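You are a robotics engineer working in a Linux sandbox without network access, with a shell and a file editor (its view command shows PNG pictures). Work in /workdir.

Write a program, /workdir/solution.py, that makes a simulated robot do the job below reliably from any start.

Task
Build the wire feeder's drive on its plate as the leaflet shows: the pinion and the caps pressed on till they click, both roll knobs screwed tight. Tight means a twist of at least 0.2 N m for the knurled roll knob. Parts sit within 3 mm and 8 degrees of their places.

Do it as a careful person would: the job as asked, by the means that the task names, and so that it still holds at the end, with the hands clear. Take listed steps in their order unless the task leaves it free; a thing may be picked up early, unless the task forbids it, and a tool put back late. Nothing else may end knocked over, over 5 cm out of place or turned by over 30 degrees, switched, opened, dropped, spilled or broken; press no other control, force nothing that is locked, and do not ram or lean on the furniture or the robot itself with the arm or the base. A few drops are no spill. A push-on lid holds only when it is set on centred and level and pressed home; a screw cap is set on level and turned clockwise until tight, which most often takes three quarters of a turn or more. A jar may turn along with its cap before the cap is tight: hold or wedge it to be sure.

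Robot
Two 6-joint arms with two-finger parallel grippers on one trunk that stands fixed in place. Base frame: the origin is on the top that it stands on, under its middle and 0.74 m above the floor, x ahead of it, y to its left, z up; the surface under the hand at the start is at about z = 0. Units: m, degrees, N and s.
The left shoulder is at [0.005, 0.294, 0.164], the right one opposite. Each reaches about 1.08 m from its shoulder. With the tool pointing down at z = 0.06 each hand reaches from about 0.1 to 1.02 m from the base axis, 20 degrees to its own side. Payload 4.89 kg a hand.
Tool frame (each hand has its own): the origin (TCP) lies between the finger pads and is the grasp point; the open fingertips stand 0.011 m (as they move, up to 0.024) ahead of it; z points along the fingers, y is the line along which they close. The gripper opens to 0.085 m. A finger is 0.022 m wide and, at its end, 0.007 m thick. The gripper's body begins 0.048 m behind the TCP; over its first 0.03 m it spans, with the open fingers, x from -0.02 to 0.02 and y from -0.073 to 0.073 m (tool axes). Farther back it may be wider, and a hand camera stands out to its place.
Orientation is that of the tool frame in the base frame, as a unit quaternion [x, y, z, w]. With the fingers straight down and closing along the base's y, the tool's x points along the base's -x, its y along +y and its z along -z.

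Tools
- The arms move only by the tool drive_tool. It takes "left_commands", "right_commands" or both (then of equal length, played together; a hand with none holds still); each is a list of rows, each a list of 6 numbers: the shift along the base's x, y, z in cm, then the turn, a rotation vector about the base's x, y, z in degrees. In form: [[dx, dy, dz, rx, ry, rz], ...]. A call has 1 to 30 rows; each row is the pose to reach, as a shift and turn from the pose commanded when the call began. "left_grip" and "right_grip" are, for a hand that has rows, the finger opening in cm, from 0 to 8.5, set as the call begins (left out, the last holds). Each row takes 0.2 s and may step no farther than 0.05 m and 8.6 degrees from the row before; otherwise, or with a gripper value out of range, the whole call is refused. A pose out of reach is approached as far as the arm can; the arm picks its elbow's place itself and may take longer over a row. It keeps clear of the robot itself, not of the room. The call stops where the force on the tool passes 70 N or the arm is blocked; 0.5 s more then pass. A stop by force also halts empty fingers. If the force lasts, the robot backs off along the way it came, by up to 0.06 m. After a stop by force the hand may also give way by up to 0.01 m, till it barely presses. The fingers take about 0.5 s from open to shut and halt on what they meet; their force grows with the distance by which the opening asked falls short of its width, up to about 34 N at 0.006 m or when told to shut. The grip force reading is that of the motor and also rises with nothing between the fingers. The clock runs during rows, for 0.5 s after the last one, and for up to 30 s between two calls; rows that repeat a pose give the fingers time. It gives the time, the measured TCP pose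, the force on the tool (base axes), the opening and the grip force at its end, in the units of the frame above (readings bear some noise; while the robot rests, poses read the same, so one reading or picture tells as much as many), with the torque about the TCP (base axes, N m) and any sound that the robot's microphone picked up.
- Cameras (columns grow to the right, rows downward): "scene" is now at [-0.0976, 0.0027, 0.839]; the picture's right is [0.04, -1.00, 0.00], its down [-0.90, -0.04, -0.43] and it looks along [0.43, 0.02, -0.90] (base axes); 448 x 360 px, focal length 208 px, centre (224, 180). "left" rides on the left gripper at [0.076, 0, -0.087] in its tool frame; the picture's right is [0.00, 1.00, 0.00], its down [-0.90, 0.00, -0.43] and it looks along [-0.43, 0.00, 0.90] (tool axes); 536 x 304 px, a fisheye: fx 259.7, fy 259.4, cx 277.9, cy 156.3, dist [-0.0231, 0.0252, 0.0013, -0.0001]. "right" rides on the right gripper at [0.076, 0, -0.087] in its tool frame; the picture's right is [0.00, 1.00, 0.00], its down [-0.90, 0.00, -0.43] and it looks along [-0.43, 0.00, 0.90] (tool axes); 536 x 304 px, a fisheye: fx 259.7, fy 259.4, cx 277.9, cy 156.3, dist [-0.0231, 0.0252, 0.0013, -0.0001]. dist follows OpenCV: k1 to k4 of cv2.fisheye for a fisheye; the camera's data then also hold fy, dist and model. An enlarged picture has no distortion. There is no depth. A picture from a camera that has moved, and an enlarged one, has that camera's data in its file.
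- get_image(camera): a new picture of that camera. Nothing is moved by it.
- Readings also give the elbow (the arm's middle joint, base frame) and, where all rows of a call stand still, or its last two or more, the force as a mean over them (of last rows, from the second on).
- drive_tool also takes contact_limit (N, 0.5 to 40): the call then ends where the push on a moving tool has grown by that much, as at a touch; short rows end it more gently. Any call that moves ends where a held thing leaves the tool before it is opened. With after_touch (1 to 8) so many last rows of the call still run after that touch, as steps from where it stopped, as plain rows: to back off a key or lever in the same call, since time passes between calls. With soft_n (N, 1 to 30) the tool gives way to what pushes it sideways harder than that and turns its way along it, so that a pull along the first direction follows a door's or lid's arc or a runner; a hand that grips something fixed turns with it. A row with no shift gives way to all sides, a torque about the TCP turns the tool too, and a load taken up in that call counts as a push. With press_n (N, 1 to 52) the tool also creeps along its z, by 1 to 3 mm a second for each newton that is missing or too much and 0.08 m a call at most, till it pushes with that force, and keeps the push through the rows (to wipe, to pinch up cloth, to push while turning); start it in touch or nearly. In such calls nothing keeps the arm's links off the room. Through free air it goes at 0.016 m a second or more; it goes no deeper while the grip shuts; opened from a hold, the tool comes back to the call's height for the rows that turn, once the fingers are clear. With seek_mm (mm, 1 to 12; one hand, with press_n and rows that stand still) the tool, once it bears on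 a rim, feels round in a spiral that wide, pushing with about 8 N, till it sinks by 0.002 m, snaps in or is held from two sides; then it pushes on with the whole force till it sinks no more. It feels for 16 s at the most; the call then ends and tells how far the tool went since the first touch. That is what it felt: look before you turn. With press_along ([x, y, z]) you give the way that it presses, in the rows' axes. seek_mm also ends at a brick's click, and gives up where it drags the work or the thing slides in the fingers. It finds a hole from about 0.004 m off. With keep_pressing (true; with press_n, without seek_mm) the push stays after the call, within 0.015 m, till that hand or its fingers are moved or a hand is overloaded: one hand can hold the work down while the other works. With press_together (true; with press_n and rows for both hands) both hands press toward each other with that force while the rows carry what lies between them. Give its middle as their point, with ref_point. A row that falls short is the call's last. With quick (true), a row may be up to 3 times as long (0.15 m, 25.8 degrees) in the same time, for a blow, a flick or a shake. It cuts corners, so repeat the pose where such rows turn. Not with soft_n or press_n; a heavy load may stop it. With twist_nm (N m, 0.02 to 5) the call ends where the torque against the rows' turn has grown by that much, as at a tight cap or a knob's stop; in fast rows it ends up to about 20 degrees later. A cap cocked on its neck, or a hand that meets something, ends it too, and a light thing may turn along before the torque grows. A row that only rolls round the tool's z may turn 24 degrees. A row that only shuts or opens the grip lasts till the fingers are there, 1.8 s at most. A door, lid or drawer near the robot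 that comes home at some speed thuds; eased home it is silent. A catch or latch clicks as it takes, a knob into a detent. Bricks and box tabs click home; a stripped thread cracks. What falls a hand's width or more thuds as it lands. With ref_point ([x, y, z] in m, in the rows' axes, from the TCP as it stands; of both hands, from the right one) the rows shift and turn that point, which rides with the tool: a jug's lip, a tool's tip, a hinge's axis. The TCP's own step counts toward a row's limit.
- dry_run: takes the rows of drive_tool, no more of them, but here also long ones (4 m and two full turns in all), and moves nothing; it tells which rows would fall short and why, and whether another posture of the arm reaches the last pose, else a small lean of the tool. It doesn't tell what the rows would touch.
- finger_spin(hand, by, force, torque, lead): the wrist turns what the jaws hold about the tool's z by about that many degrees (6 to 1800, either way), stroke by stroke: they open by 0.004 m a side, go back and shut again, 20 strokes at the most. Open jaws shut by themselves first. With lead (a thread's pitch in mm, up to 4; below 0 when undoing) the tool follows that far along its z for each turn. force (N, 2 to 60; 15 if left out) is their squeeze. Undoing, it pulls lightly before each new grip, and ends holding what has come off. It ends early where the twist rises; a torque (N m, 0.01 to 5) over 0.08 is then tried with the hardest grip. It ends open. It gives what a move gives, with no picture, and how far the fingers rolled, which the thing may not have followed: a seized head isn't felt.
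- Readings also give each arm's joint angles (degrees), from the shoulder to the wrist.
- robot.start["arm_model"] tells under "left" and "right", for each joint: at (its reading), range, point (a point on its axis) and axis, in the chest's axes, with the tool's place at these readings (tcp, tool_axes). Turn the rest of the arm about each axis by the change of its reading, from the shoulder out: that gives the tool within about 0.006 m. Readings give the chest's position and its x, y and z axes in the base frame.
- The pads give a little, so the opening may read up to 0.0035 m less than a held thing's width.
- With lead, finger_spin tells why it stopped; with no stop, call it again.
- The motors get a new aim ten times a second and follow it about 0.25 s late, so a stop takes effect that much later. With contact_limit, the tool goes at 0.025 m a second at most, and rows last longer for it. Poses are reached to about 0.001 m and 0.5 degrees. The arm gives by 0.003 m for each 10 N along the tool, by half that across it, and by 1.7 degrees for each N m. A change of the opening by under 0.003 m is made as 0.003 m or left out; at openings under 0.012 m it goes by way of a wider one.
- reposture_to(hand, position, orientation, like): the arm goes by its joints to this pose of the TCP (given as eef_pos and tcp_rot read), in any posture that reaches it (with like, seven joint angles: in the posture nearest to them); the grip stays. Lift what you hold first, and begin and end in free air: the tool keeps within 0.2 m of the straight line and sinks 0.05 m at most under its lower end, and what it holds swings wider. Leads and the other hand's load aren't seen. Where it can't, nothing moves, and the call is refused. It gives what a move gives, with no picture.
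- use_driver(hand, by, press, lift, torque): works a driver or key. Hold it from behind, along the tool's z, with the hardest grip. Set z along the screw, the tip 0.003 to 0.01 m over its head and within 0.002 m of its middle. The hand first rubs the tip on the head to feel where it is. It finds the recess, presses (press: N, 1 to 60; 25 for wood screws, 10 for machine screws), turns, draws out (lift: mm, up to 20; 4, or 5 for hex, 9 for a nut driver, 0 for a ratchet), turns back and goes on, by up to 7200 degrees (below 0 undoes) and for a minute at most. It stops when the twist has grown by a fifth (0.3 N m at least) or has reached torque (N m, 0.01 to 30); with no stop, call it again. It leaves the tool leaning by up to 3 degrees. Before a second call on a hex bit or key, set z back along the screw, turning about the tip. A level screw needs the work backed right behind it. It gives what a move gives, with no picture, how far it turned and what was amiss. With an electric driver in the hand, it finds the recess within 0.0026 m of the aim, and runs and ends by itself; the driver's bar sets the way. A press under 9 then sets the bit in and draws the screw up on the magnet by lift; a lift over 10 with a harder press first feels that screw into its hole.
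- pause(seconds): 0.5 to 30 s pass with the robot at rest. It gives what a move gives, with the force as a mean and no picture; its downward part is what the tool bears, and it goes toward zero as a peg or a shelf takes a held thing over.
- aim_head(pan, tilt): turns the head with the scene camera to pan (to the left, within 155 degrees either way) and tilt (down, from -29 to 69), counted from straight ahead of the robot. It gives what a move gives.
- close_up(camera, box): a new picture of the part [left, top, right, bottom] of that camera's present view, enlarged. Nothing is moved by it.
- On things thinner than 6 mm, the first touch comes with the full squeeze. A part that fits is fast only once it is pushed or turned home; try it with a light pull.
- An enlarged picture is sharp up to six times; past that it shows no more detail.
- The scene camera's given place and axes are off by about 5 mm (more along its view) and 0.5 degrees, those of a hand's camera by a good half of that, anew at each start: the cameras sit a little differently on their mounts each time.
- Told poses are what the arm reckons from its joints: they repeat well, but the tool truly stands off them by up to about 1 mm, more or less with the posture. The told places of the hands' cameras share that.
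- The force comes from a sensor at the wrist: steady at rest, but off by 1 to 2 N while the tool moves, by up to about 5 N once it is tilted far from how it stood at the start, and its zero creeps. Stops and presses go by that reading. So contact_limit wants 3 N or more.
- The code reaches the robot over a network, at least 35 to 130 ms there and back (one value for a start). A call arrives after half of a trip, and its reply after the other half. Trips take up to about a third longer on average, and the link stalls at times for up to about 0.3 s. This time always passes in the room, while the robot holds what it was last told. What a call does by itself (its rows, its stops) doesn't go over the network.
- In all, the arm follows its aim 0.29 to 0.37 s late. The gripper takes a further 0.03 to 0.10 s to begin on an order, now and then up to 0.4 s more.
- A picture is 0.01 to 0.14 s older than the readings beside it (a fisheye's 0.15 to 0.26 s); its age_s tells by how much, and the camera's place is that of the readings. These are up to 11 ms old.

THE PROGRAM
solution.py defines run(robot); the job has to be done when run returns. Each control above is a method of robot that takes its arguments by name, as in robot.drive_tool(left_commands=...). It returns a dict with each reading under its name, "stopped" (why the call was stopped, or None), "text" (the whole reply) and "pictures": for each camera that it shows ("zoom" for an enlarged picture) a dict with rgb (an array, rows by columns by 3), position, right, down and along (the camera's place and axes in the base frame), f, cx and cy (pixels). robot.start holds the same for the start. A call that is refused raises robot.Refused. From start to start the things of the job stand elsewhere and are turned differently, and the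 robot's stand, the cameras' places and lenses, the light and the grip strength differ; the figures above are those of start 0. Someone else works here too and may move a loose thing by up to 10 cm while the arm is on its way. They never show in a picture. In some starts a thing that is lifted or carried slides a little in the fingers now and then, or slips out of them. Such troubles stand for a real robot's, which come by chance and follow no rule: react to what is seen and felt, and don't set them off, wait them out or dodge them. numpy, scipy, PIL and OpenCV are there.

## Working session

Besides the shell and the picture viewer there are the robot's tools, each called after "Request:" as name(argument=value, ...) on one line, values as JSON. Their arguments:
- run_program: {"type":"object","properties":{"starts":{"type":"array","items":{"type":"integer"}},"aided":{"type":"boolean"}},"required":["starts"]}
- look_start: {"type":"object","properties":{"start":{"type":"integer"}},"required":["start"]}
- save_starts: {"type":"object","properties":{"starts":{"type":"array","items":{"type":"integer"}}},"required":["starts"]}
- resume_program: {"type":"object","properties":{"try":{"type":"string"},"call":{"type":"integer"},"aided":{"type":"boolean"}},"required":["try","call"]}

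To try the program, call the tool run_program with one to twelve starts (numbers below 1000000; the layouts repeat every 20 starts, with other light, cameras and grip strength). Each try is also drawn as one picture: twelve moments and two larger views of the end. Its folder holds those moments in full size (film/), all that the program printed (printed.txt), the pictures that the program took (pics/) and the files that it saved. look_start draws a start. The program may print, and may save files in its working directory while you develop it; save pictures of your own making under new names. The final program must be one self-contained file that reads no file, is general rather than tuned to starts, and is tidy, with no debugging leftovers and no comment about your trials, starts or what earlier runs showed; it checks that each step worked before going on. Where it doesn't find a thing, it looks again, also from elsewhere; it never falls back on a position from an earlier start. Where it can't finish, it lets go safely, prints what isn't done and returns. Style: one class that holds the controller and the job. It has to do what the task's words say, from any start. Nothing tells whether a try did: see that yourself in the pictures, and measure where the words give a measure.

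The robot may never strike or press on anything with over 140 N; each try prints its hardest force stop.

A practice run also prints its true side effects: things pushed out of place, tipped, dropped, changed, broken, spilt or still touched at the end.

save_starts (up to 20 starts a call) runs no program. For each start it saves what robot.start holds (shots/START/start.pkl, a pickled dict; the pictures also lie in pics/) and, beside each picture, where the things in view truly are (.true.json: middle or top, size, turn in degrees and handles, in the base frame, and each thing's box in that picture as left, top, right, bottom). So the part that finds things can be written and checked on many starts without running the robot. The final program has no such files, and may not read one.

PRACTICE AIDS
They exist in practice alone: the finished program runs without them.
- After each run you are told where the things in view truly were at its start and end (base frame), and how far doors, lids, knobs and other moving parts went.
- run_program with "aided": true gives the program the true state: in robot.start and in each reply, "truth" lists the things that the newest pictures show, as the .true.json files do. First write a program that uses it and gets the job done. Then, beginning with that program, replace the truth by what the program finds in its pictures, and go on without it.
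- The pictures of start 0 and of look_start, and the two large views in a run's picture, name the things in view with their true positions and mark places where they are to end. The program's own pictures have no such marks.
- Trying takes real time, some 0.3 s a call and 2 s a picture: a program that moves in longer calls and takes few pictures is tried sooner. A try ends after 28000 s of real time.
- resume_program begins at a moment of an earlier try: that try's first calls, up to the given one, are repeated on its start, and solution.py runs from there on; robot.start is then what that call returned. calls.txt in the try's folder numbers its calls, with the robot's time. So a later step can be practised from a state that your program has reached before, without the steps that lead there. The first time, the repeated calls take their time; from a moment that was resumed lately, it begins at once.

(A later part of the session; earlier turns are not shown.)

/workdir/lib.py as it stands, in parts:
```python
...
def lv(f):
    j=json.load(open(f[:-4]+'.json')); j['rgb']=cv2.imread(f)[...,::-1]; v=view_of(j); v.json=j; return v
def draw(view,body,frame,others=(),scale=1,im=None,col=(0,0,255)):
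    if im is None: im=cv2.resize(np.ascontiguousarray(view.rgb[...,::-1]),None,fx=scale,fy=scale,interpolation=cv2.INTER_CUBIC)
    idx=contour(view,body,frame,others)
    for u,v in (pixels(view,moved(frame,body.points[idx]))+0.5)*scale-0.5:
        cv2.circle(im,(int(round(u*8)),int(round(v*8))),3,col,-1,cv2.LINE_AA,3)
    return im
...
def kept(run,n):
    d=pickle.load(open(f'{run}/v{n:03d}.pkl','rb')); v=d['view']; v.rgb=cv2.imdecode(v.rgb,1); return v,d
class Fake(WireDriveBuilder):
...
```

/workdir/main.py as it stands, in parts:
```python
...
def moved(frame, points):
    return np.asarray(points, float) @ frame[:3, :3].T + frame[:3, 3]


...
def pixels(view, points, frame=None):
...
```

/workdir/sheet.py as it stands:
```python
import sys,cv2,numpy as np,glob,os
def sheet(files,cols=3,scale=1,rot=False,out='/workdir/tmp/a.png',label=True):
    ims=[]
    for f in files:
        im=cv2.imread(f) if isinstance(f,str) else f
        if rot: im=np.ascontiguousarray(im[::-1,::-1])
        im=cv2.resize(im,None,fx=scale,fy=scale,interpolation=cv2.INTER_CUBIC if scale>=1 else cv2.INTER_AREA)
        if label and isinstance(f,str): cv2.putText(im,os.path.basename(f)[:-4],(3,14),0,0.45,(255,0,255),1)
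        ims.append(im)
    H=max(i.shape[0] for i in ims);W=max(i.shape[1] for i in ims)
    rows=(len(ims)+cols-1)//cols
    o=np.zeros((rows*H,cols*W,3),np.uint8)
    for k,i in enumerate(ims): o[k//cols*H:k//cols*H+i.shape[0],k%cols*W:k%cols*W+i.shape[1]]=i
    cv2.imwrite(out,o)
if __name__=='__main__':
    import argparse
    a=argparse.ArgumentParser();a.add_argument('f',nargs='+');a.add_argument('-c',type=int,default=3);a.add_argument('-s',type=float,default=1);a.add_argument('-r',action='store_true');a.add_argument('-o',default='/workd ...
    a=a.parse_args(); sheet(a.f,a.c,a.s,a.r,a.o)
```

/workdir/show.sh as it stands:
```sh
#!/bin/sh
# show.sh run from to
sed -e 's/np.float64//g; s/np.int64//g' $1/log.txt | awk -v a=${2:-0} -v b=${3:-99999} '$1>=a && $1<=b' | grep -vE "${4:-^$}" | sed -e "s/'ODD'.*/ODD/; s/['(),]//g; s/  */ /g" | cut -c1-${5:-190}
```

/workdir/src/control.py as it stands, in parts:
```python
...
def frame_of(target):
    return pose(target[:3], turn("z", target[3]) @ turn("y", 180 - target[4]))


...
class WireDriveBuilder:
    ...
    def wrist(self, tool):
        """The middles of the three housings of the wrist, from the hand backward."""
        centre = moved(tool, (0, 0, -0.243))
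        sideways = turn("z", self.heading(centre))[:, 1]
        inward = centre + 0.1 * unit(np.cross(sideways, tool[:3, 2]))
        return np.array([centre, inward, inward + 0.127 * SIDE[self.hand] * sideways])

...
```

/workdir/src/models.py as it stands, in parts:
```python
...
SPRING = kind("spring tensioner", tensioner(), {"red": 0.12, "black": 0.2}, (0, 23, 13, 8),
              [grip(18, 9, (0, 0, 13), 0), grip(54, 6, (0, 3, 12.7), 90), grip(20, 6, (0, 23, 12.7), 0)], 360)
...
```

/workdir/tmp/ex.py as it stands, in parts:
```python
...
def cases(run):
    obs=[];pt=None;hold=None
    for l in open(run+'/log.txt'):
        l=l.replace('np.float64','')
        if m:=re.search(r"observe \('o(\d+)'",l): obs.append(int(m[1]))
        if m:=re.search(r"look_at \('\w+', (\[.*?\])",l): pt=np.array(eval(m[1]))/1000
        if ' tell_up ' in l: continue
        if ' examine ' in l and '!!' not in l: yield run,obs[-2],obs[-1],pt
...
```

Request:
run_program(starts=[2,8,10,17], aided=true)

```text
start 2: the program ran to its end; ended at 3084 s after 1436 calls; force stops 0; side effects: none; picture: runs/022_start2/film.png
truly, at the start (base frame, m): centre wire guide middle [0.243, -0.256, 0.014], turned -71.0 degrees; inlet wire guide middle [0.342, 0.037, 0.013], turned -101.0 degrees; outlet wire guide middle [0.214, -0.39, 0.013], turned -80.0 degrees; roll gear middle [0.427, 0.021, 0.005], turned -106.0 degrees; grooved feed roll middle [0.353, 0.144, 0.007], turned -119.0 degrees; plain pressure roll middle [0.346, 0.216, 0.007], turned -104.0 degrees; left pressure arm middle [0.447, 0.128, 0.017], turned -102.0 degrees; spring tensioner middle [0.484, 0.268, 0.012], turned -59.0 degrees; roll gear middle [0.337, -0.263, 0.005], turned -99.0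 degrees; grooved feed roll middle [0.349, -0.327, 0.007], turned -96.0 degrees; plain pressure roll middle [0.331, -0.407, 0.007], turned -56.0 degrees; right pressure arm middle [0.427, -0.315, 0.017], turned -112.0 degrees; spring tensioner middle [0.357, -0.507, 0.012], turned -124.0 degrees; motor pinion middle [0.186, 0.018, 0.011], turned -77.0 degrees; knurled roll knob middle [0.171, 0.117, 0.009], turned -53.0 degrees; axle cap middle [0.452, 0.215, 0.007], turned -106.0 degrees
truly, at the end (base frame, m): centre wire guide middle [0.31, -0.1, 0.08], turned -90.0 degrees; inlet wire guide middle [0.456, 0.357, 0.013], turned 19.0 degrees; outlet wire guide middle [0.31, -0.172, 0.079], turned 90.0 degrees; roll gear middle [0.29, -0.138, 0.071], turned -68.0 degrees; grooved feed roll middle [0.29, -0.138, 0.083], turned 169.0 degrees; plain pressure roll middle [0.317, -0.023, 0.078], turned -109.0 degrees; left pressure arm middle [0.447, 0.128, 0.017], turned -103.0 degrees; spring tensioner middle [0.383, -0.018, 0.078], turned 90.0 degrees; roll gear middle [0.29, -0.062, 0.071], turned -71.0 degrees; grooved feed roll middle [0.29, -0.062, 0.083], turned 45.0 degrees; plain pressure roll middle [0.342, -0.069, 0.073], turned -36.0 degrees; right pressure arm middle [0.427, -0.315, 0.017], turned -112.0 degrees; spring tensioner middle [0.383, -0.182, 0.078], turned -89.0 degrees; motor pinion middle [0.268, -0.1, 0.077], turned -80.0 degrees; knurled roll knob middle [0.29, -0.062, 0.099], turned -76.0 degrees; axle cap middle [0.344, -0.108, 0.073], turned 179.0 degrees
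eld up on its way
inlet guide: the hand was held up on its way
gave up inlet guide
left pressure arm: the hand was held up on its way
left pressure arm: the hand was held up on its way
left pressure arm: the hand was held up on its way
left pressure arm: the hand was held up on its way
left pressure arm: the hand was held up on its way
gave up left pressure arm
right pressure arm: the hand was held up on its way
right pressure arm: the hand was held up on its way
right pressure arm: the hand was held up on its way
right pressure arm: the hand was held up on its way
right pressure arm: the hand was held up on its way
gave up right pressure arm
left spring tensioner: the hand was held up on its way
left spring tensioner: the hand was held up on its way
left spring tensioner: the hand was held up on its way
left spring tensioner: it slipped out of the fingers
right spring tensioner: it slipped out of the fingers
left feed roll: it slipped out of the fingers
right feed roll: it slipped out of the fingers
left pressure roll: it slipped out of the fingers
left pressure roll: it does not sit at its place
left pressure roll: it does not go on to its place
left pressure roll: it is not in the fingers
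left pressure roll: the hand was held up on its way
gave up left pressure roll
right pressure roll: it slipped out of the fingers
right pressure roll: the hand was held up on its way
right pressure roll: the hand was held up on its way
right pressure roll: the hand was held up on its way
right pressure roll: the hand was held up on its way
gave up right pressure roll
left roll knob: it slipped out of the fingers
right roll knob: it slipped out of the fingers
left axle cap: it slipped out of the fingers
left axle cap: it did not click
left axle cap: it does not go on to its place
left axle cap: the hand was held up on its way
left axle cap: the hand was held up on its way
gave up left axle cap
right axle cap: it slipped out of the fingers
right axle cap: the fingers cannot get at it
right axle cap: the fingers cannot get at it
right axle cap: the fingers cannot get at it
right axle cap: the fingers cannot get at it
gave up right axle cap
left pivot cap: it slipped out of the fingers
right pivot cap: something is in the fingers' way
right pivot cap: something is in the fingers' way
right pivot cap: something is in the fingers' way
right pivot cap: it is caught on something
right pivot cap: something is in the fingers' way
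gave up right pivot cap
The wire drive is built.

start 8: the program ran to its end; ended at 1769 s after 1103 calls; force stops 0; side effects: none; picture: runs/022_start8/film.png
truly, at the start (base frame, m): inlet wire guide middle [0.172, 0.165, 0.013], turned -54.0 degrees; roll gear middle [0.438, 0.045, 0.005], turned -101.0 degrees; grooved feed roll middle [0.332, 0.24, 0.007], turned -89.0 degrees; plain pressure roll middle [0.339, 0.312, 0.007], turned -66.0 degrees; left pressure arm middle [0.44, 0.22, 0.017], turned -110.0 degrees; spring tensioner middle [0.401, 0.408, 0.012], turned -116.0 degrees; roll gear middle [0.211, -0.141, 0.005], turned -124.0 degrees; grooved feed roll middle [0.319, -0.247, 0.007], turned -119.0 degrees; plain pressure roll middle [0.333, -0.338, 0.007], turned -109.0 degrees; right pressure arm middle [0.436, -0.111, 0.017], turned -127.0 degrees; spring tensioner middle [0.379, -0.419, 0.012], turned -59.0 degrees; motor pinion middle [0.325, 0.143, 0.011], turned -63.0 degrees; knurled roll knob middle [0.252, 0.304, 0.009], turned -117.0 degrees; axle cap middle [0.408, 0.302, 0.007], turned -105.0 degrees; pivot cap middle [0.221, 0.351, 0.007], turned -89.0 degrees; axle cap middle [0.546, -0.313, 0.007], turned -107.0 degrees
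truly, at the end (base frame, m): centre wire guide middle [0.31, 0.0, 0.08], turned -90.0 degrees; inlet wire guide middle [0.31, 0.073, 0.079], turned -90.0 degrees; outlet wire guide middle [0.31, -0.073, 0.079], turned 90.0 degrees; roll gear middle [0.29, -0.038, 0.071], turned -20.0 degrees; grooved feed roll middle [0.332, 0.24, 0.007], turned -89.0 degrees; plain pressure roll middle [0.339, 0.312, 0.007], turned -66.0 degrees; left pressure arm middle [0.345, 0.05, 0.083], turned -90.0 degrees; spring tensioner middle [0.415, 0.188, 0.01], turned 171.0 degrees; roll gear middle [0.29, 0.038, 0.071], turned -69.0 degrees; grooved feed roll middle [0.319, -0.247, 0.007], turned -119.0 degrees; plain pressure roll middle [0.333, -0.338, 0.007], turned -109.0 degrees; right pressure arm middle [0.345, -0.05, 0.083], turned -90.0 degrees; spring tensioner middle [0.383, 0.082, 0.078], turned 90.0 degrees; motor pinion middle [0.268, 0.0, 0.077], turned -50.0 degrees; knurled roll knob middle [0.252, 0.304, 0.009], turned -117.0 degrees; axle cap middle [0.329, 0.038, 0.098], turned 129.0 degrees
oner: it slipped out of the fingers
right spring tensioner: the hand was held up on its way
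right spring tensioner: the hand was held up on its way
right spring tensioner: the hand was held up on its way
right spring tensioner: the hand was held up on its way
gave up right spring tensioner
left feed roll: the hand was held up on its way
left feed roll: the hand was held up on its way
left feed roll: the hand was held up on its way
left feed roll: the hand was held up on its way
left feed roll: the hand was held up on its way
gave up left feed roll
right feed roll: the hand was held up on its way
right feed roll: the hand was held up on its way
right feed roll: the hand was held up on its way
right feed roll: the hand was held up on its way
right feed roll: the hand was held up on its way
gave up right feed roll
left pressure roll: the hand was held up on its way
left pressure roll: the hand was held up on its way
left pressure roll: the hand was held up on its way
left pressure roll: the hand was held up on its way
left pressure roll: the hand was held up on its way
gave up left pressure roll
right pressure roll: the hand was held up on its way
right pressure roll: the hand was held up on its way
right pressure roll: the hand was held up on its way
right pressure roll: the hand was held up on its way
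right pressure roll: the hand was held up on its way
gave up right pressure roll
left roll knob: the hand was held up on its way
left roll knob: the hand was held up on its way
left roll knob: the hand was held up on its way
left roll knob: the hand was held up on its way
left roll knob: the hand was held up on its way
gave up left roll knob
right roll knob: the hand was held up on its way
right roll knob: the hand was held up on its way
right roll knob: the hand was held up on its way
right roll knob: the hand was held up on its way
right roll knob: the hand was held up on its way
gave up right roll knob
left axle cap: the hand was held up on its way
left axle cap: the hand was held up on its way
left axle cap: it slipped out of the fingers
right axle cap: it slipped out of the fingers
left pivot cap: it slipped out of the fingers
right pivot cap: it slipped out of the fingers
right pivot cap: the hand was held up on its way
right pivot cap: the hand was held up on its way
right pivot cap: the hand was held up on its way
right pivot cap: the hand was held up on its way
gave up right pivot cap
Stopped: the hand was held up on its way
Not done: right pivot cap

start 10: the program ran to its end; ended at 1274 s after 4871 calls; force stops 0; side effects: none; picture: runs/022_start10/film.png
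truly, at the start (base frame, m): centre wire guide middle [0.157, -0.061, 0.014], turned -103.0 degrees; inlet wire guide middle [0.174, 0.182, 0.013], turned -96.0 degrees; outlet wire guide middle [0.221, -0.288, 0.013], turned -97.0 degrees; roll gear middle [0.443, 0.104, 0.005], turned -99.0 degrees; grooved feed roll middle [0.335, 0.234, 0.007], turned -90.0 degrees; plain pressure roll middle [0.348, 0.32, 0.007], turned -94.0 degrees; left pressure arm middle [0.442, 0.222, 0.017], turned -62.0 degrees; spring tensioner middle [0.248, 0.438, 0.012], turned -102.0 degrees; roll gear middle [0.43, -0.064, 0.005], turned -97.0 degrees; grooved feed roll middle [0.312, -0.244, 0.007], turned -80.0 degrees; plain pressure roll middle [0.35, -0.312, 0.007], turned -120.0 degrees; right pressure arm middle [0.399, -0.161, 0.017], turned -127.0 degrees; spring tensioner middle [0.486, -0.403, 0.012], turned -115.0 degrees; motor pinion middle [0.293, 0.147, 0.011], turned -116.0 degrees; knurled roll knob middle [0.183, 0.267, 0.009], turned -70.0 degrees; axle cap middle [0.436, 0.365, 0.007], turned -56.0 degrees
truly, at the end (base frame, m): centre wire guide middle [0.31, 0.0, 0.08], turned -90.0 degrees; inlet wire guide middle [0.31, 0.072, 0.079], turned -90.0 degrees; outlet wire guide middle [0.31, -0.072, 0.079], turned 90.0 degrees; roll gear middle [0.29, -0.038, 0.071], turned -156.0 degrees; grooved feed roll middle [0.335, 0.234, 0.007], turned -90.0 degrees; plain pressure roll middle [0.348, 0.32, 0.007], turned -94.0 degrees; left pressure arm middle [0.345, 0.05, 0.083], turned -90.0 degrees; spring tensioner middle [0.437, 0.185, 0.01], turned -106.0 degrees; roll gear middle [0.29, 0.038, 0.071], turned -176.0 degrees; grooved feed roll middle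 [0.312, -0.244, 0.007], turned -80.0 degrees; plain pressure roll middle [0.35, -0.312, 0.007], turned -120.0 degrees; right pressure arm middle [0.346, -0.051, 0.083], turned -89.0 degrees; spring tensioner middle [0.383, 0.082, 0.078], turned -90.0 degrees; motor pinion middle [0.268, 0.0, 0.077], turned -104.0 degrees; knurled roll knob middle [0.183, 0.267, 0.009], turned -70.0 degrees; axle cap middle [0.436, 0.365, 0.007], turned -56.0 degrees
left pressure arm: it slipped out of the fingers
right pressure arm: it slipped out of the fingers
left spring tensioner: it slipped out of the fingers
right spring tensioner: it slipped out of the fingers
right spring tensioner: the hand was held up on its way
right spring tensioner: the hand was held up on its way
right spring tensioner: the hand was held up on its way
right spring tensioner: the hand was held up on its way
gave up right spring tensioner
gave up left feed roll
gave up right feed roll
gave up left pressure roll
gave up right pressure roll
gave up left roll knob
gave up right roll knob
gave up left axle cap
gave up right axle cap
gave up left pivot cap
gave up right pivot cap
The wire drive is built.

start 17: the program ran to its end; ended at 3526 s after 1609 calls; force stops 0; side effects: none; picture: runs/022_start17/film.png
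truly, at the start (base frame, m): centre wire guide middle [0.238, -0.202, 0.014], turned -88.0 degrees; inlet wire guide middle [0.261, 0.177, 0.013], turned -63.0 degrees; outlet wire guide middle [0.139, -0.13, 0.013], turned -109.0 degrees; roll gear middle [0.205, 0.112, 0.005], turned -82.0 degrees; grooved feed roll middle [0.325, 0.276, 0.007], turned -53.0 degrees; plain pressure roll middle [0.214, 0.242, 0.007], turned -98.0 degrees; left pressure arm middle [0.409, 0.2, 0.017], turned -64.0 degrees; spring tensioner middle [0.35, 0.353, 0.012], turned -105.0 degrees; roll gear middle [0.32, -0.125, 0.005], turned -57.0 degrees; grooved feed roll middle [0.336, -0.235, 0.007], turned -105.0 degrees; plain pressure roll middle [0.214, -0.259, 0.007], turned -115.0 degrees; right pressure arm middle [0.414, -0.211, 0.017], turned -106.0 degrees; spring tensioner middle [0.492, -0.388, 0.012], turned -75.0 degrees; motor pinion middle [0.323, 0.16, 0.011], turned -79.0 degrees; knurled roll knob middle [0.157, 0.257, 0.009], turned -115.0 degrees; axle cap middle [0.439, 0.351, 0.007], turned -102.0 degrees
truly, at the end (base frame, m): centre wire guide middle [0.31, 0.0, 0.08], turned -90.0 degrees; inlet wire guide middle [0.24, 0.219, 0.008], turned 91.0 degrees; outlet wire guide middle [0.31, -0.073, 0.079], turned 90.0 degrees; roll gear middle [0.29, 0.038, 0.071], turned -131.0 degrees; grooved feed roll middle [0.317, 0.067, 0.081], turned 6.0 degrees; plain pressure roll middle [0.33, -0.038, 0.083], turned -96.0 degrees; left pressure arm middle [0.345, 0.049, 0.083], turned -90.0 degrees; spring tensioner middle [0.383, -0.082, 0.078], turned -90.0 degrees; roll gear middle [0.29, -0.038, 0.071], turned -58.0 degrees; grooved feed roll middle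 [0.29, 0.038, 0.083], turned -34.0 degrees; plain pressure roll middle [0.378, -0.388, 0.007], turned 153.0 degrees; right pressure arm middle [0.345, -0.051, 0.083], turned -89.0 degrees; spring tensioner middle [0.383, 0.082, 0.078], turned 90.0 degrees; motor pinion middle [0.268, 0.0, 0.077], turned -106.0 degrees; knurled roll knob middle [0.29, -0.038, 0.099], turned -79.0 degrees; axle cap middle [0.33, -0.039, 0.098], turned -63.0 degrees
outlet guide: it does not go on to its place
left pressure arm: it slipped out of the fingers
left pressure arm: it does not go on to its place
right pressure arm: it slipped out of the fingers
left spring tensioner: it slipped out of the fingers
right spring tensioner: the hand was held up on its way
right spring tensioner: it is no longer where it was seen
right spring tensioner: it slipped out of the fingers
left feed roll: it slipped out of the fingers
right feed roll: it slipped out of the fingers
gave up right feed roll
left pressure roll: it slipped out of the fingers
left pressure roll: it has shifted in the fingers
left pressure roll: it has shifted in the fingers
left pressure roll: it has shifted in the fingers
left pressure roll: it has shifted in the fingers
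gave up left pressure roll
right pressure roll: it slipped out of the fingers
left roll knob: it slipped out of the fingers
left roll knob: it did not get tight
left roll knob: the hand was held up on its way
left roll knob: the hand was held up on its way
left roll knob: it did not get tight
gave up left roll knob
right roll knob: it slipped out of the fingers
left axle cap: it slipped out of the fingers
right axle cap: it slipped out of the fingers
left pivot cap: it slipped out of the fingers
right pivot cap: it slipped out of the fingers
The wire drive is built.
```

```bash
cd /workdir; for r in 2 8 10 17; do echo == $r; n=$(grep -n "held up" runs/022_start$r/log.txt | head -1 | cut -d: -f1); sed -n "$((n-5)),$((n+7))p" runs/022_start$r/log.txt | sed -e "s/np.float64//g; s/'ODD'.*/ODD/; s/['(),]//g; s/  */ /g" | cut -c1-260; done
```

```text
== 2
 508.8 538 spare_place [465.6 368.3 28.4 20.0 -52.1] 0.1
 519.8 549 feel_down 5.6 0.0158
 523.2 552 call drive_tool None stopped in row 3 left hand: the arm was blocked forearm on something outside; the commanded pose is now the measured one None None [464.4 354.9 48.6] [-3.3 0.1 -0.8] 0.0261
 523.2 552 set_aside [464.4 354.9 48.6 20.1 -52.2]
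 524.6 553 call drive_tool None stopped in row 4 left hand: the arm was blocked; the commanded pose is now the measured one None None [496.4 366.0 76.1] [-2.9 0.1 -1.2] 0.0848
 524.6 553 !! travel RuntimeError the hand was held up on its way
 524.6 553 !! look_at RuntimeError the hand was held up on its way
 524.6 553 !! examine RuntimeError the hand was held up on its way
 524.6 553 !! find RuntimeError the hand was held up on its way
 527.0 554 let_go 
 527.0 554 recover 
 528.1 555 call drive_tool None stopped in row 2 left hand: the arm was blocked forearm on something outside; the commanded pose is now the measured one None None [500.8 365.7 79.9] [-3.4 -0.7 -0.8] 0.0848
 528.1 555 !! travel RuntimeError the hand was held up on its way
== 8
1011.1 1168 reaches NO [[165.0 -20.3 18.6 -100.0 -65.0]]
1011.1 1169 spare_place [417.6 210.8 18.6 80.0 -65.0] 59.9
1025.5 1180 feel_down 4.8 0.0561
1028.4 1183 set_aside [417.4 210.9 63.8 80.1 -64.9]
1030.5 1184 call drive_tool None stopped in row 7 left hand: the arm was blocked forearm on something outside; the commanded pose is now the measured one None None [441.6 353.2 132.2] [-3.8 0.2 3.6] 0.0849
1030.5 1184 !! travel RuntimeError the hand was held up on its way
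1030.5 1184 !! look_at RuntimeError the hand was held up on its way
1030.5 1184 !! examine RuntimeError the hand was held up on its way
1030.5 1184 !! find RuntimeError the hand was held up on its way
1033.0 1186 let_go 
1033.0 1186 recover 
1034.1 1187 call drive_tool None stopped in row 2 left hand: the arm was blocked forearm on something outside; the commanded pose is now the measured one None None [439.3 352.8 132.8] [-3.6 0.7 3.0] 0.0849
1034.1 1187 !! travel RuntimeError the hand was held up on its way
== 10
 903.8 1033 feel_down -1.5 0.0647
 908.1 1038 pick 0.056
 908.1 1039 spare_place [421.7 190.3 22.1 -20.0 45.0] 73.4
 919.5 1051 feel_down 4.9 0.056
 922.8 1053 set_aside [420.7 190.3 66.6 -19.8 45.1]
 924.5 1054 !! travel RuntimeError the hand was held up on its way
 924.5 1054 !! look_at RuntimeError the hand was held up on its way
 924.5 1054 !! examine RuntimeError the hand was held up on its way
 924.5 1054 !! find RuntimeError the hand was held up on its way
 927.0 1055 let_go 
 927.0 1055 recover 
 927.0 1056 reaches NO [[508.5 140.1 158.6 -32.0 -45.0]]
 927.0 1056 reaches NO [[376.3 124.1 160.7 48.0 12.0]]
== 17
 981.9 1119 reaches NO [[364.1 349.5 20.5 -15.6 -60.0]]
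 981.9 1119 reaches NO [[362.2 350.0 23.2 -15.6 -50.0]]
 981.9 1124 reaches NO [[361.1 350.3 24.5 164.4 45.0]]
 981.9 1124 plan_moving [352.9 360.7 22.5 74.4 -60.0] -17.2 0.054 0.01
 993.8 1126 call drive_tool None stopped in row 12 left hand: the arm was blocked forearm on something outside; the commanded pose is now the measured one None None [416.4 428.0 165.5] [-0.4 0.6 -0.3] 0.0853
 993.8 1126 !! travel RuntimeError the hand was held up on its way
 993.8 1126 !! pick RuntimeError the hand was held up on its way
 996.3 1128 let_go 
1001.2 1138 observe o79 11 guesses [0.75 0.74 0.64 0.62] ODD
1001.2 1138 look_at left [403.6 418.3 153.6] [339.1 472.7 161.4 -40.2 12.2] True cpu 4.7
1001.2 1138 recover cpu 4.8
1011.2 1150 observe o80 11 guesses [0.73 0.72 0.69 0.59] cpu 4.4
1011.2 1150 look_at left [350.4 353.6 12.7] [317.9 275.8 161.7 67.0 11.9] True cpu 4.4
```

```bash
cd /workdir && rm -f tmp/a.png; python - <<'E'
from lib import *
ims=[]
for s in range(20):
    f=glob.glob(f'shots/{s}/pics/*scene.png')[0]; im=cv2.imread(f); v=lv(f)
    for y in (-0.65,0.65):
        p=pixels(v,np.array([(-0.09,y,0),(0.77,y,0)])).astype(int); cv2.line(im,tuple(p[0].tolist()),tuple(p[1].tolist()),(0,0,255),1)
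    im=cv2.resize(im[:320],(336,240),interpolation=cv2.INTER_AREA); cv2.putText(im,str(s),(3,20),0,0.7,(255,0,255),2); ims.append(im)
sheet(ims,5)
E
```

```text
(no output)
```

View /workdir/tmp/a.png

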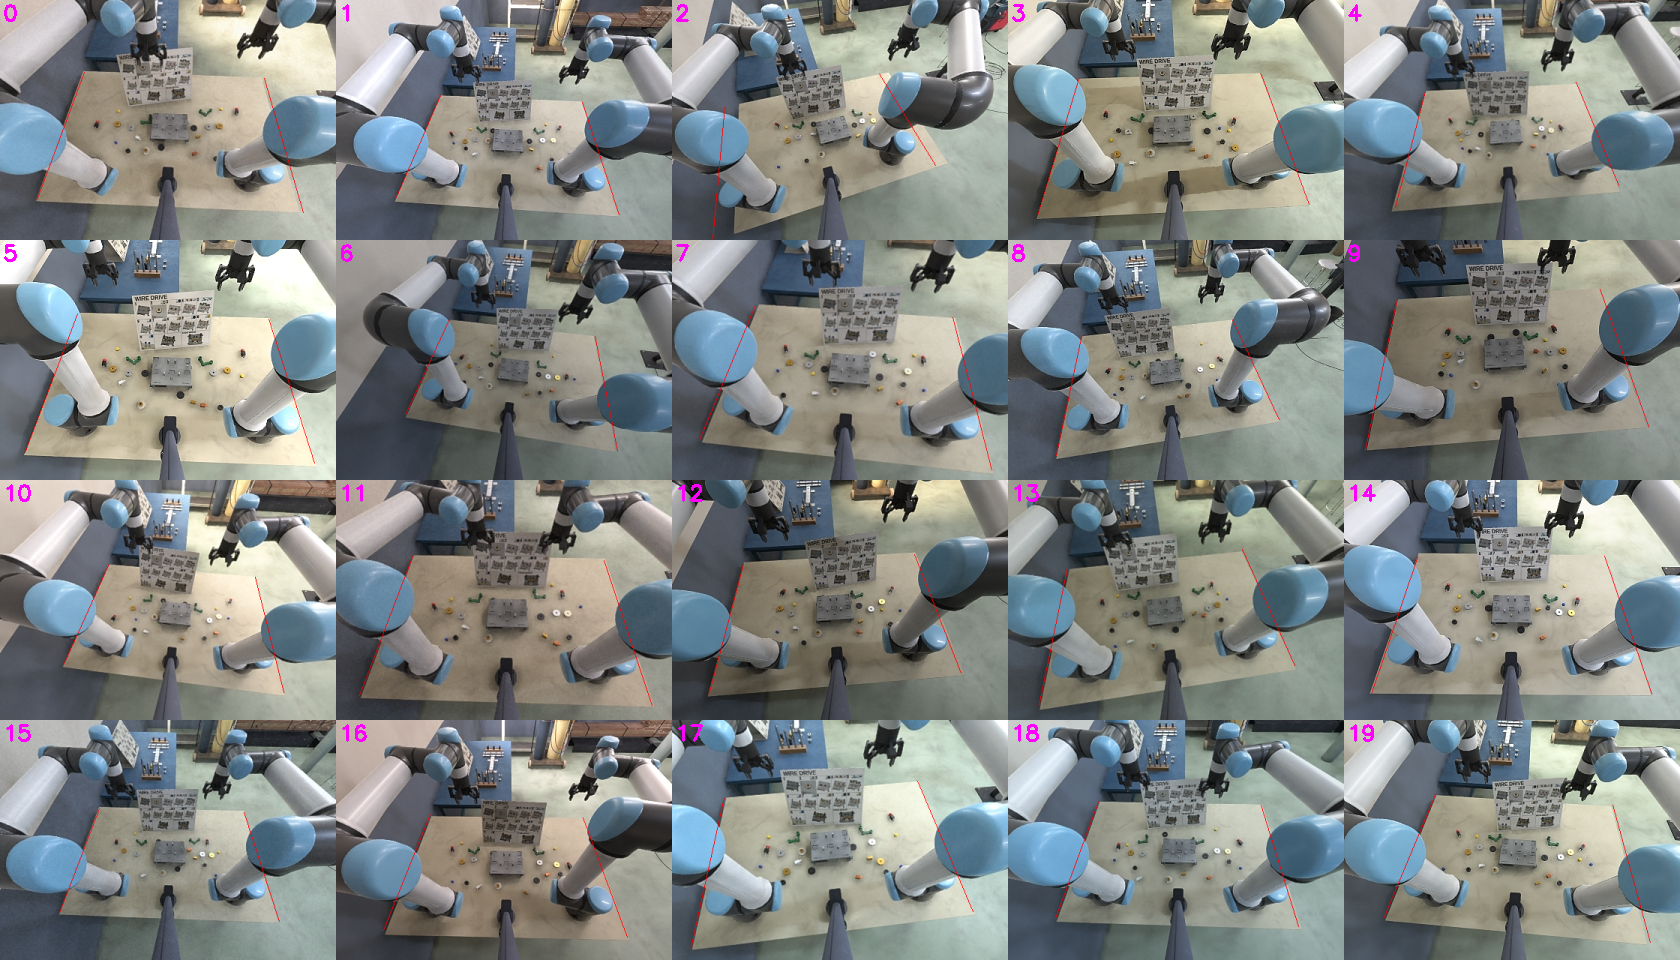

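```bash
cd /workdir && ./show.sh runs/022_start10 905 940 "observe" 200 | awk '/reaches/{n++; if(n>3) next} {print}' | head -20; awk '$2>=921 && $2<=928' runs/022_start10/calls.txt | head -8 | cut -c1-1500; ls runs/022_start10 | grep -v "^[ov][0-9]"
```

```text
 908.1 1038 pick 0.056
 908.1 1039 spare_place [421.7 190.3 22.1 -20.0 45.0] 73.4
 919.5 1051 feel_down 4.9 0.056
 922.8 1053 set_aside [420.7 190.3 66.6 -19.8 45.1]
 924.5 1054 !! travel RuntimeError the hand was held up on its way
 924.5 1054 !! look_at RuntimeError the hand was held up on its way
 924.5 1054 !! examine RuntimeError the hand was held up on its way
 924.5 1054 !! find RuntimeError the hand was held up on its way
 927.0 1055 let_go 
 927.0 1055 recover 
 927.0 1056 reaches NO [[508.5 140.1 158.6 -32.0 -45.0]]
 927.0 1056 reaches NO [[376.3 124.1 160.7 48.0 12.0]]
 927.0 1056 reaches NO [[465.1 265.2 160.7 -112.0 12.0]]
 927.0 1064 look_at left [433.1 186.8 17.1] [413.2 193.5 74.5 -19.8 45.1] False
 927.0 1073 look_at left [433.1 186.8 17.1] [413.2 193.5 74.5 -19.8 45.1] False
 927.0 1073 examine none
 931.8 1076 !! travel RuntimeError the hand was held up on its way
 931.8 1076 !! survey RuntimeError the hand was held up on its way
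 931.8 1076 !! find RuntimeError the hand was held up on its way
 934.2 1078 let_go 
450 921.5 s drive_tool
451 922.8 s drive_tool
452 922.9 s dry_run
453 924.5 s drive_tool
454 925.9 s drive_tool
455 927.0 s drive_tool
456 927.1 s dry_run
457 927.2 s dry_run
calls.txt
film
film.png
log.txt
pics
printed.txt
seat00.pkl
seat01.pkl
seat02.pkl
seat03.pkl
seat04.pkl
seat05.pkl
seat06.pkl
seat07.pkl
seat08.pkl
seat09.pkl
seat10.pkl
seat11.pkl
seat12.pkl
seat13.pkl
seat14.pkl
seat15.pkl
seat16.pkl
seat17.pkl
seat18.pkl
seat19.pkl
solution.py
```

```bash
cd /workdir && python - <<'E'
from lib import *
v,d=kept('runs/021_start9',63); b=Fake(d); b.hand='left'
for t in ((0.4644,0.3549,0.0486,20.1,-52.2),(0.4416,0.3532,0.132,80,-65),(0.4164,0.428,0.1655,60,-50),(0.4132,0.1935,0.0745,-19.8,45.1)):
    w=b.wrist(frame_of(np.array(t))); print(w.round(3).tolist(), np.linalg.norm(w[0,:2]-(0.06,0.42)).round(3))
E
./show.sh runs/022_start2 425 525 "observe|reaches|look_at" 170; for r in 8 10; do ./show.sh runs/022_start$r 0 1030 "observe|reaches|look_at|locate|feel_down|let_go|recover|find |pick |spare| aim|!! call|seated" 150 | awk '/SEAT 6/,/held up/' | cut -d' ' -f2,4-; done
```

```text
[[0.645, 0.421, 0.198], [0.585, 0.407, 0.276], [0.556, 0.53, 0.276]] 0.585
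[[0.48, 0.57, 0.235], [0.437, 0.538, 0.319], [0.36, 0.639, 0.319]] 0.446
[[0.509, 0.589, 0.322], [0.456, 0.549, 0.396], [0.379, 0.65, 0.396]] 0.48
[[0.251, 0.252, 0.246], [0.181, 0.264, 0.176], [0.202, 0.389, 0.176]] 0.255
 425.1 426 pick 0.0158
 426.6 428 !! call RuntimeError it slipped out of the fingers
 426.6 428 !! travel RuntimeError it slipped out of the fingers
 426.6 428 !! insert RuntimeError it slipped out of the fingers
 429.2 429 let_go 
 432.2 454 recover cpu 21.5
 479.6 514 examine inlet guide [363.1 76.2 19.0] tilt 90.5 score 0.72 truth [0.9 0.8 -0.0] 90 -102.1 cpu 26.9
 479.6 514 find inlet guide [363.1 76.2 19.0] tilt 90.5 score 0.72 truth [0.9 0.8 -0.0] 90 -102.1 cpu 26.9
 479.6 514 plan_fitting none
 479.6 525 plan_moving [363.4 91.4 28.9 -91.7 37.0] -2.8 0.016 0.01
 499.4 529 locate pick o53 q 0.92 shift [0.2 0.6 -0.3] yaw 0.6 tilt 89.1 truth [0.9 0.4 -0.0] 90 -10.5
 504.6 533 feel_down -0.5 0.0261
 508.8 537 pick 0.0158
 508.8 538 spare_place [465.6 368.3 28.4 20.0 -52.1] 0.1
 519.8 549 feel_down 5.6 0.0158
 523.2 552 call drive_tool None stopped in row 3 left hand: the arm was blocked forearm on something outside; the commanded pose is now the measured one None None [464.4 
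 523.2 552 set_aside [464.4 354.9 48.6 20.1 -52.2]
 524.6 553 call drive_tool None stopped in row 4 left hand: the arm was blocked; the commanded pose is now the measured one None None [496.4 366.0 76.1] [-2.9 0.1 -1.2] 0
 524.6 553 !! travel RuntimeError the hand was held up on its way
 524.6 553 !! examine RuntimeError the hand was held up on its way
 524.6 553 !! find RuntimeError the hand was held up on its way
459.3 SEAT 6 left pressure arm
463.2 plan_fitting [422.7 214.5 38.5 -40.0 0.0] 3.7 0.008
478.3 STAGED DROP left pressure arm 0.21 [403.4 178.2 98.7 -35.4 0.0]
520.0 examine left pressure arm [417.7 186.0 16.4] tilt 0.0 score 0.78 truth [-0.7 -1.0 0.6] 0 0.1 cpu 33.8
520.0 plan_fitting [398.8 182.3 38.5 -40.0 0.0] 3.8 0.008
572.5 SEAT 7 right pressure arm
581.6 plan_fitting [431.0 -93.4 38.5 0.0 0.0] 3.7 0.008
597.4 STAGED DROP right pressure arm 0.77 [353.1 -51.5 156.0 28.1 0.1]
657.5 examine right pressure arm [374.8 -66.2 87.5] tilt 9.7 score 0.76 truth [0.2 0.2 -0.5] 9 0.0 cpu 45.9
657.5 plan_fitting none
657.5 plan_moving [370.0 -42.9 106.1 79.6 -15.0] 0.7 0.008 0.01
704.7 set_aside [430.7 -182.9 84.1 19.9 -5.6]
723.4 examine right pressure arm [416.6 -197.8 16.4] tilt 0.0 score 0.8 truth [0.4 0.8 0.6] 0 0.2 cpu 25.2
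723.4 plan_fitting [429.5 -183.6 38.5 -50.0 0.0] 3.4 0.008
766.1 SEAT 8 left spring tensioner
770.6 plan_fitting [377.0 -422.1 33.4 34.9 0.0] 3.4 0.018000000000000002
785.5 STAGED DROP left spring tensioner 0.39 [377.8 -226.8 106.3 19.5 -0.2]
820.9 examine spring tensioner [365.8 -250.9 11.9] tilt 0.0 score 0.73 truth [0.2 -0.1 0.1] 180 179.2 cpu 17.8
820.9 plan_fitting [368.1 -249.7 33.4 27.8 0.0] 3.8 0.018000000000000002
857.2 call drive_tool 10 None None [379.1 81.5 110.8] [-0.2 -0.6 9.4] 0.018
868.8 call drive_tool 10 stopped in row 8 right hand: it sank and bears again or is held from two sides; the commanded pose is now the measured o
875.3 SEAT 9 right spring tensioner
898.5 examine spring tensioner [401.3 408.7 11.9] tilt 0.0 score 0.75 truth [-0.3 -0.7 0.1] 0 -0.4 cpu 13.2
898.5 plan_fitting [398.9 409.8 33.4 -25.6 0.0] 3.5 0.018000000000000002
920.5 STAGED DROP right spring tensioner 0.76 [385.2 39.1 151.3 -5.9 -0.2]
980.9 examine spring tensioner [388.8 41.3 78.5] tilt 169.1 score 0.52 truth [-0.8 -2.3 -0.5] 0 -175.0 cpu 29.0
980.9 plan_fitting none
980.9 plan_moving [390.4 45.8 90.7 -103.6 45.0] -17.3 0.054 0.01
1183 [417.4 210.9 63.8 80.1 -64.9]
355.9 SEAT 6 left pressure arm
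359.8 plan_fitting [434.5 203.6 38.5 -10.0 0.0] 4.0 0.008
375.5 STAGED DROP left pressure arm 0.39 [393.5 138.3 112.2 -19.7 0.2]
416.6 examine left pressure arm [414.6 157.3 16.4] tilt 0.0 score 0.79 truth [-1.6 0.7 0.6] 0 0.1 cpu 24.3
416.6 plan_fitting [400.8 143.9 38.5 -60.0 0.0] 3.6 0.008
458.2 SEAT 7 right pressure arm
466.8 plan_fitting [394.0 -143.4 38.5 -40.0 0.0] 3.4 0.008
483.3 STAGED DROP right pressure arm 0.1 [386.9 -132.7 141.2 -37.2 0.1]
485.1 call drive_tool None thud None [387.4 -132.5 141.0] [-0.1 0.2 -0.1] 0.0203
529.3 examine right pressure arm [355.0 -129.4 17.6] tilt 89.5 score 0.79 truth [1.0 1.4 -0.6] 90 -0.3 cpu 35.3
529.3 plan_fitting none
529.3 plan_moving [358.8 -148.9 47.1 79.2 28.0] -2.8 0.008 0.01
579.6 set_aside [441.3 -214.9 80.5 -20.0 -62.0]
598.2 examine right pressure arm [415.6 -198.5 16.4] tilt 0.0 score 0.78 truth [0.4 0.5 0.6] 0 -0.1 cpu 21.8
598.2 plan_fitting [429.7 -211.7 38.5 -70.0 0.0] 3.2 0.008
645.8 SEAT 8 left spring tensioner
651.1 plan_fitting [483.0 -403.0 33.4 -25.3 0.0] 3.9 0.018000000000000002
665.7 STAGED DROP left spring tensioner 0.15 [467.9 -329.7 89.5 -21.3 0.2]
697.5 examine spring tensioner [469.6 -331.1 11.9] tilt 0.0 score 0.75 truth [0.4 0.1 0.1] 0 0.8 cpu 16.0
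697.5 plan_fitting [467.2 -330.2 33.4 -21.8 0.0] 3.8 0.018000000000000002
737.3 call drive_tool 10 None None [380.1 82.0 99.5] [1.3 -1.1 9.5] 0.018
743.3 SEAT 9 right spring tensioner
762.5 examine spring tensioner [249.1 438.6 11.9] tilt 0.0 score 0.81 truth [-1.1 -0.6 0.1] 0 0.3 cpu 9.0
762.5 plan_fitting none
762.5 plan_moving [255.4 437.2 30.1 -12.3 -28.0] -0.2 0.018000000000000002 0.01
792.8 set_aside [462.6 478.0 75.4 20.0 -28.2]
802.9 examine spring tensioner [456.9 476.7 11.9] tilt 0.0 score 0.73 truth [-0.9 -0.7 0.1] 0 0.9 cpu 9.2
802.9 plan_fitting [454.5 475.9 33.4 19.1 0.0] 3.9 0.018000000000000002
822.8 STAGED DROP right spring tensioner 0.54 [414.4 175.4 117.7 9.1 0.3]
824.6 call drive_tool None thud None [414.9 176.2 117.4] [0.0 0.0 0.1] 0.0296
867.7 examine spring tensioner [414.4 172.3 11.6] tilt 176.2 score 0.81 truth [-1.4 -0.3 0.4] 0 -178.8 cpu 36.5
867.7 plan_fitting none
867.7 plan_moving [414.3 180.1 22.2 93.7 -60.0] -17.8 0.054 0.01
922.8 set_aside [420.7 190.3 66.6 -19.8 45.1]
924.5 !! travel RuntimeError the hand was held up on its way
```

```bash
cd /workdir && rm -f tmp/a.png; python - <<'E'
from lib import *
ims=[]
for r in (8,10,17,2):
  run='runs/022_start%d'%r
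  for f in sorted(glob.glob(run+'/o*_pick.jpg')+glob.glob(run+'/o*_seated.jpg')):
    n=int(os.path.basename(f)[1:4]); v,d=kept(run,n)
    if d['kind']!='spring tensioner': continue
    m=moved(d['out'],SPRING.middle); t=min([t for t in d['truth'] if t['name']=='spring tensioner'],key=lambda t:np.linalg.norm(t['centre']-m),default=None)
    im=draw(v,SPRING.body,d['out']); im=cv2.resize(im,(330,330),interpolation=cv2.INTER_AREA); cv2.putText(im,'%d %d true %s mine %.0f'%(r,n,t and t['tilt'],np.degrees(np.arccos(d['out'][2,2]))),(2,16),0,0.6,(255,0,255),2); ims.append(im)
sheet(ims[:15],5)
E
```

```text
(no output)
```

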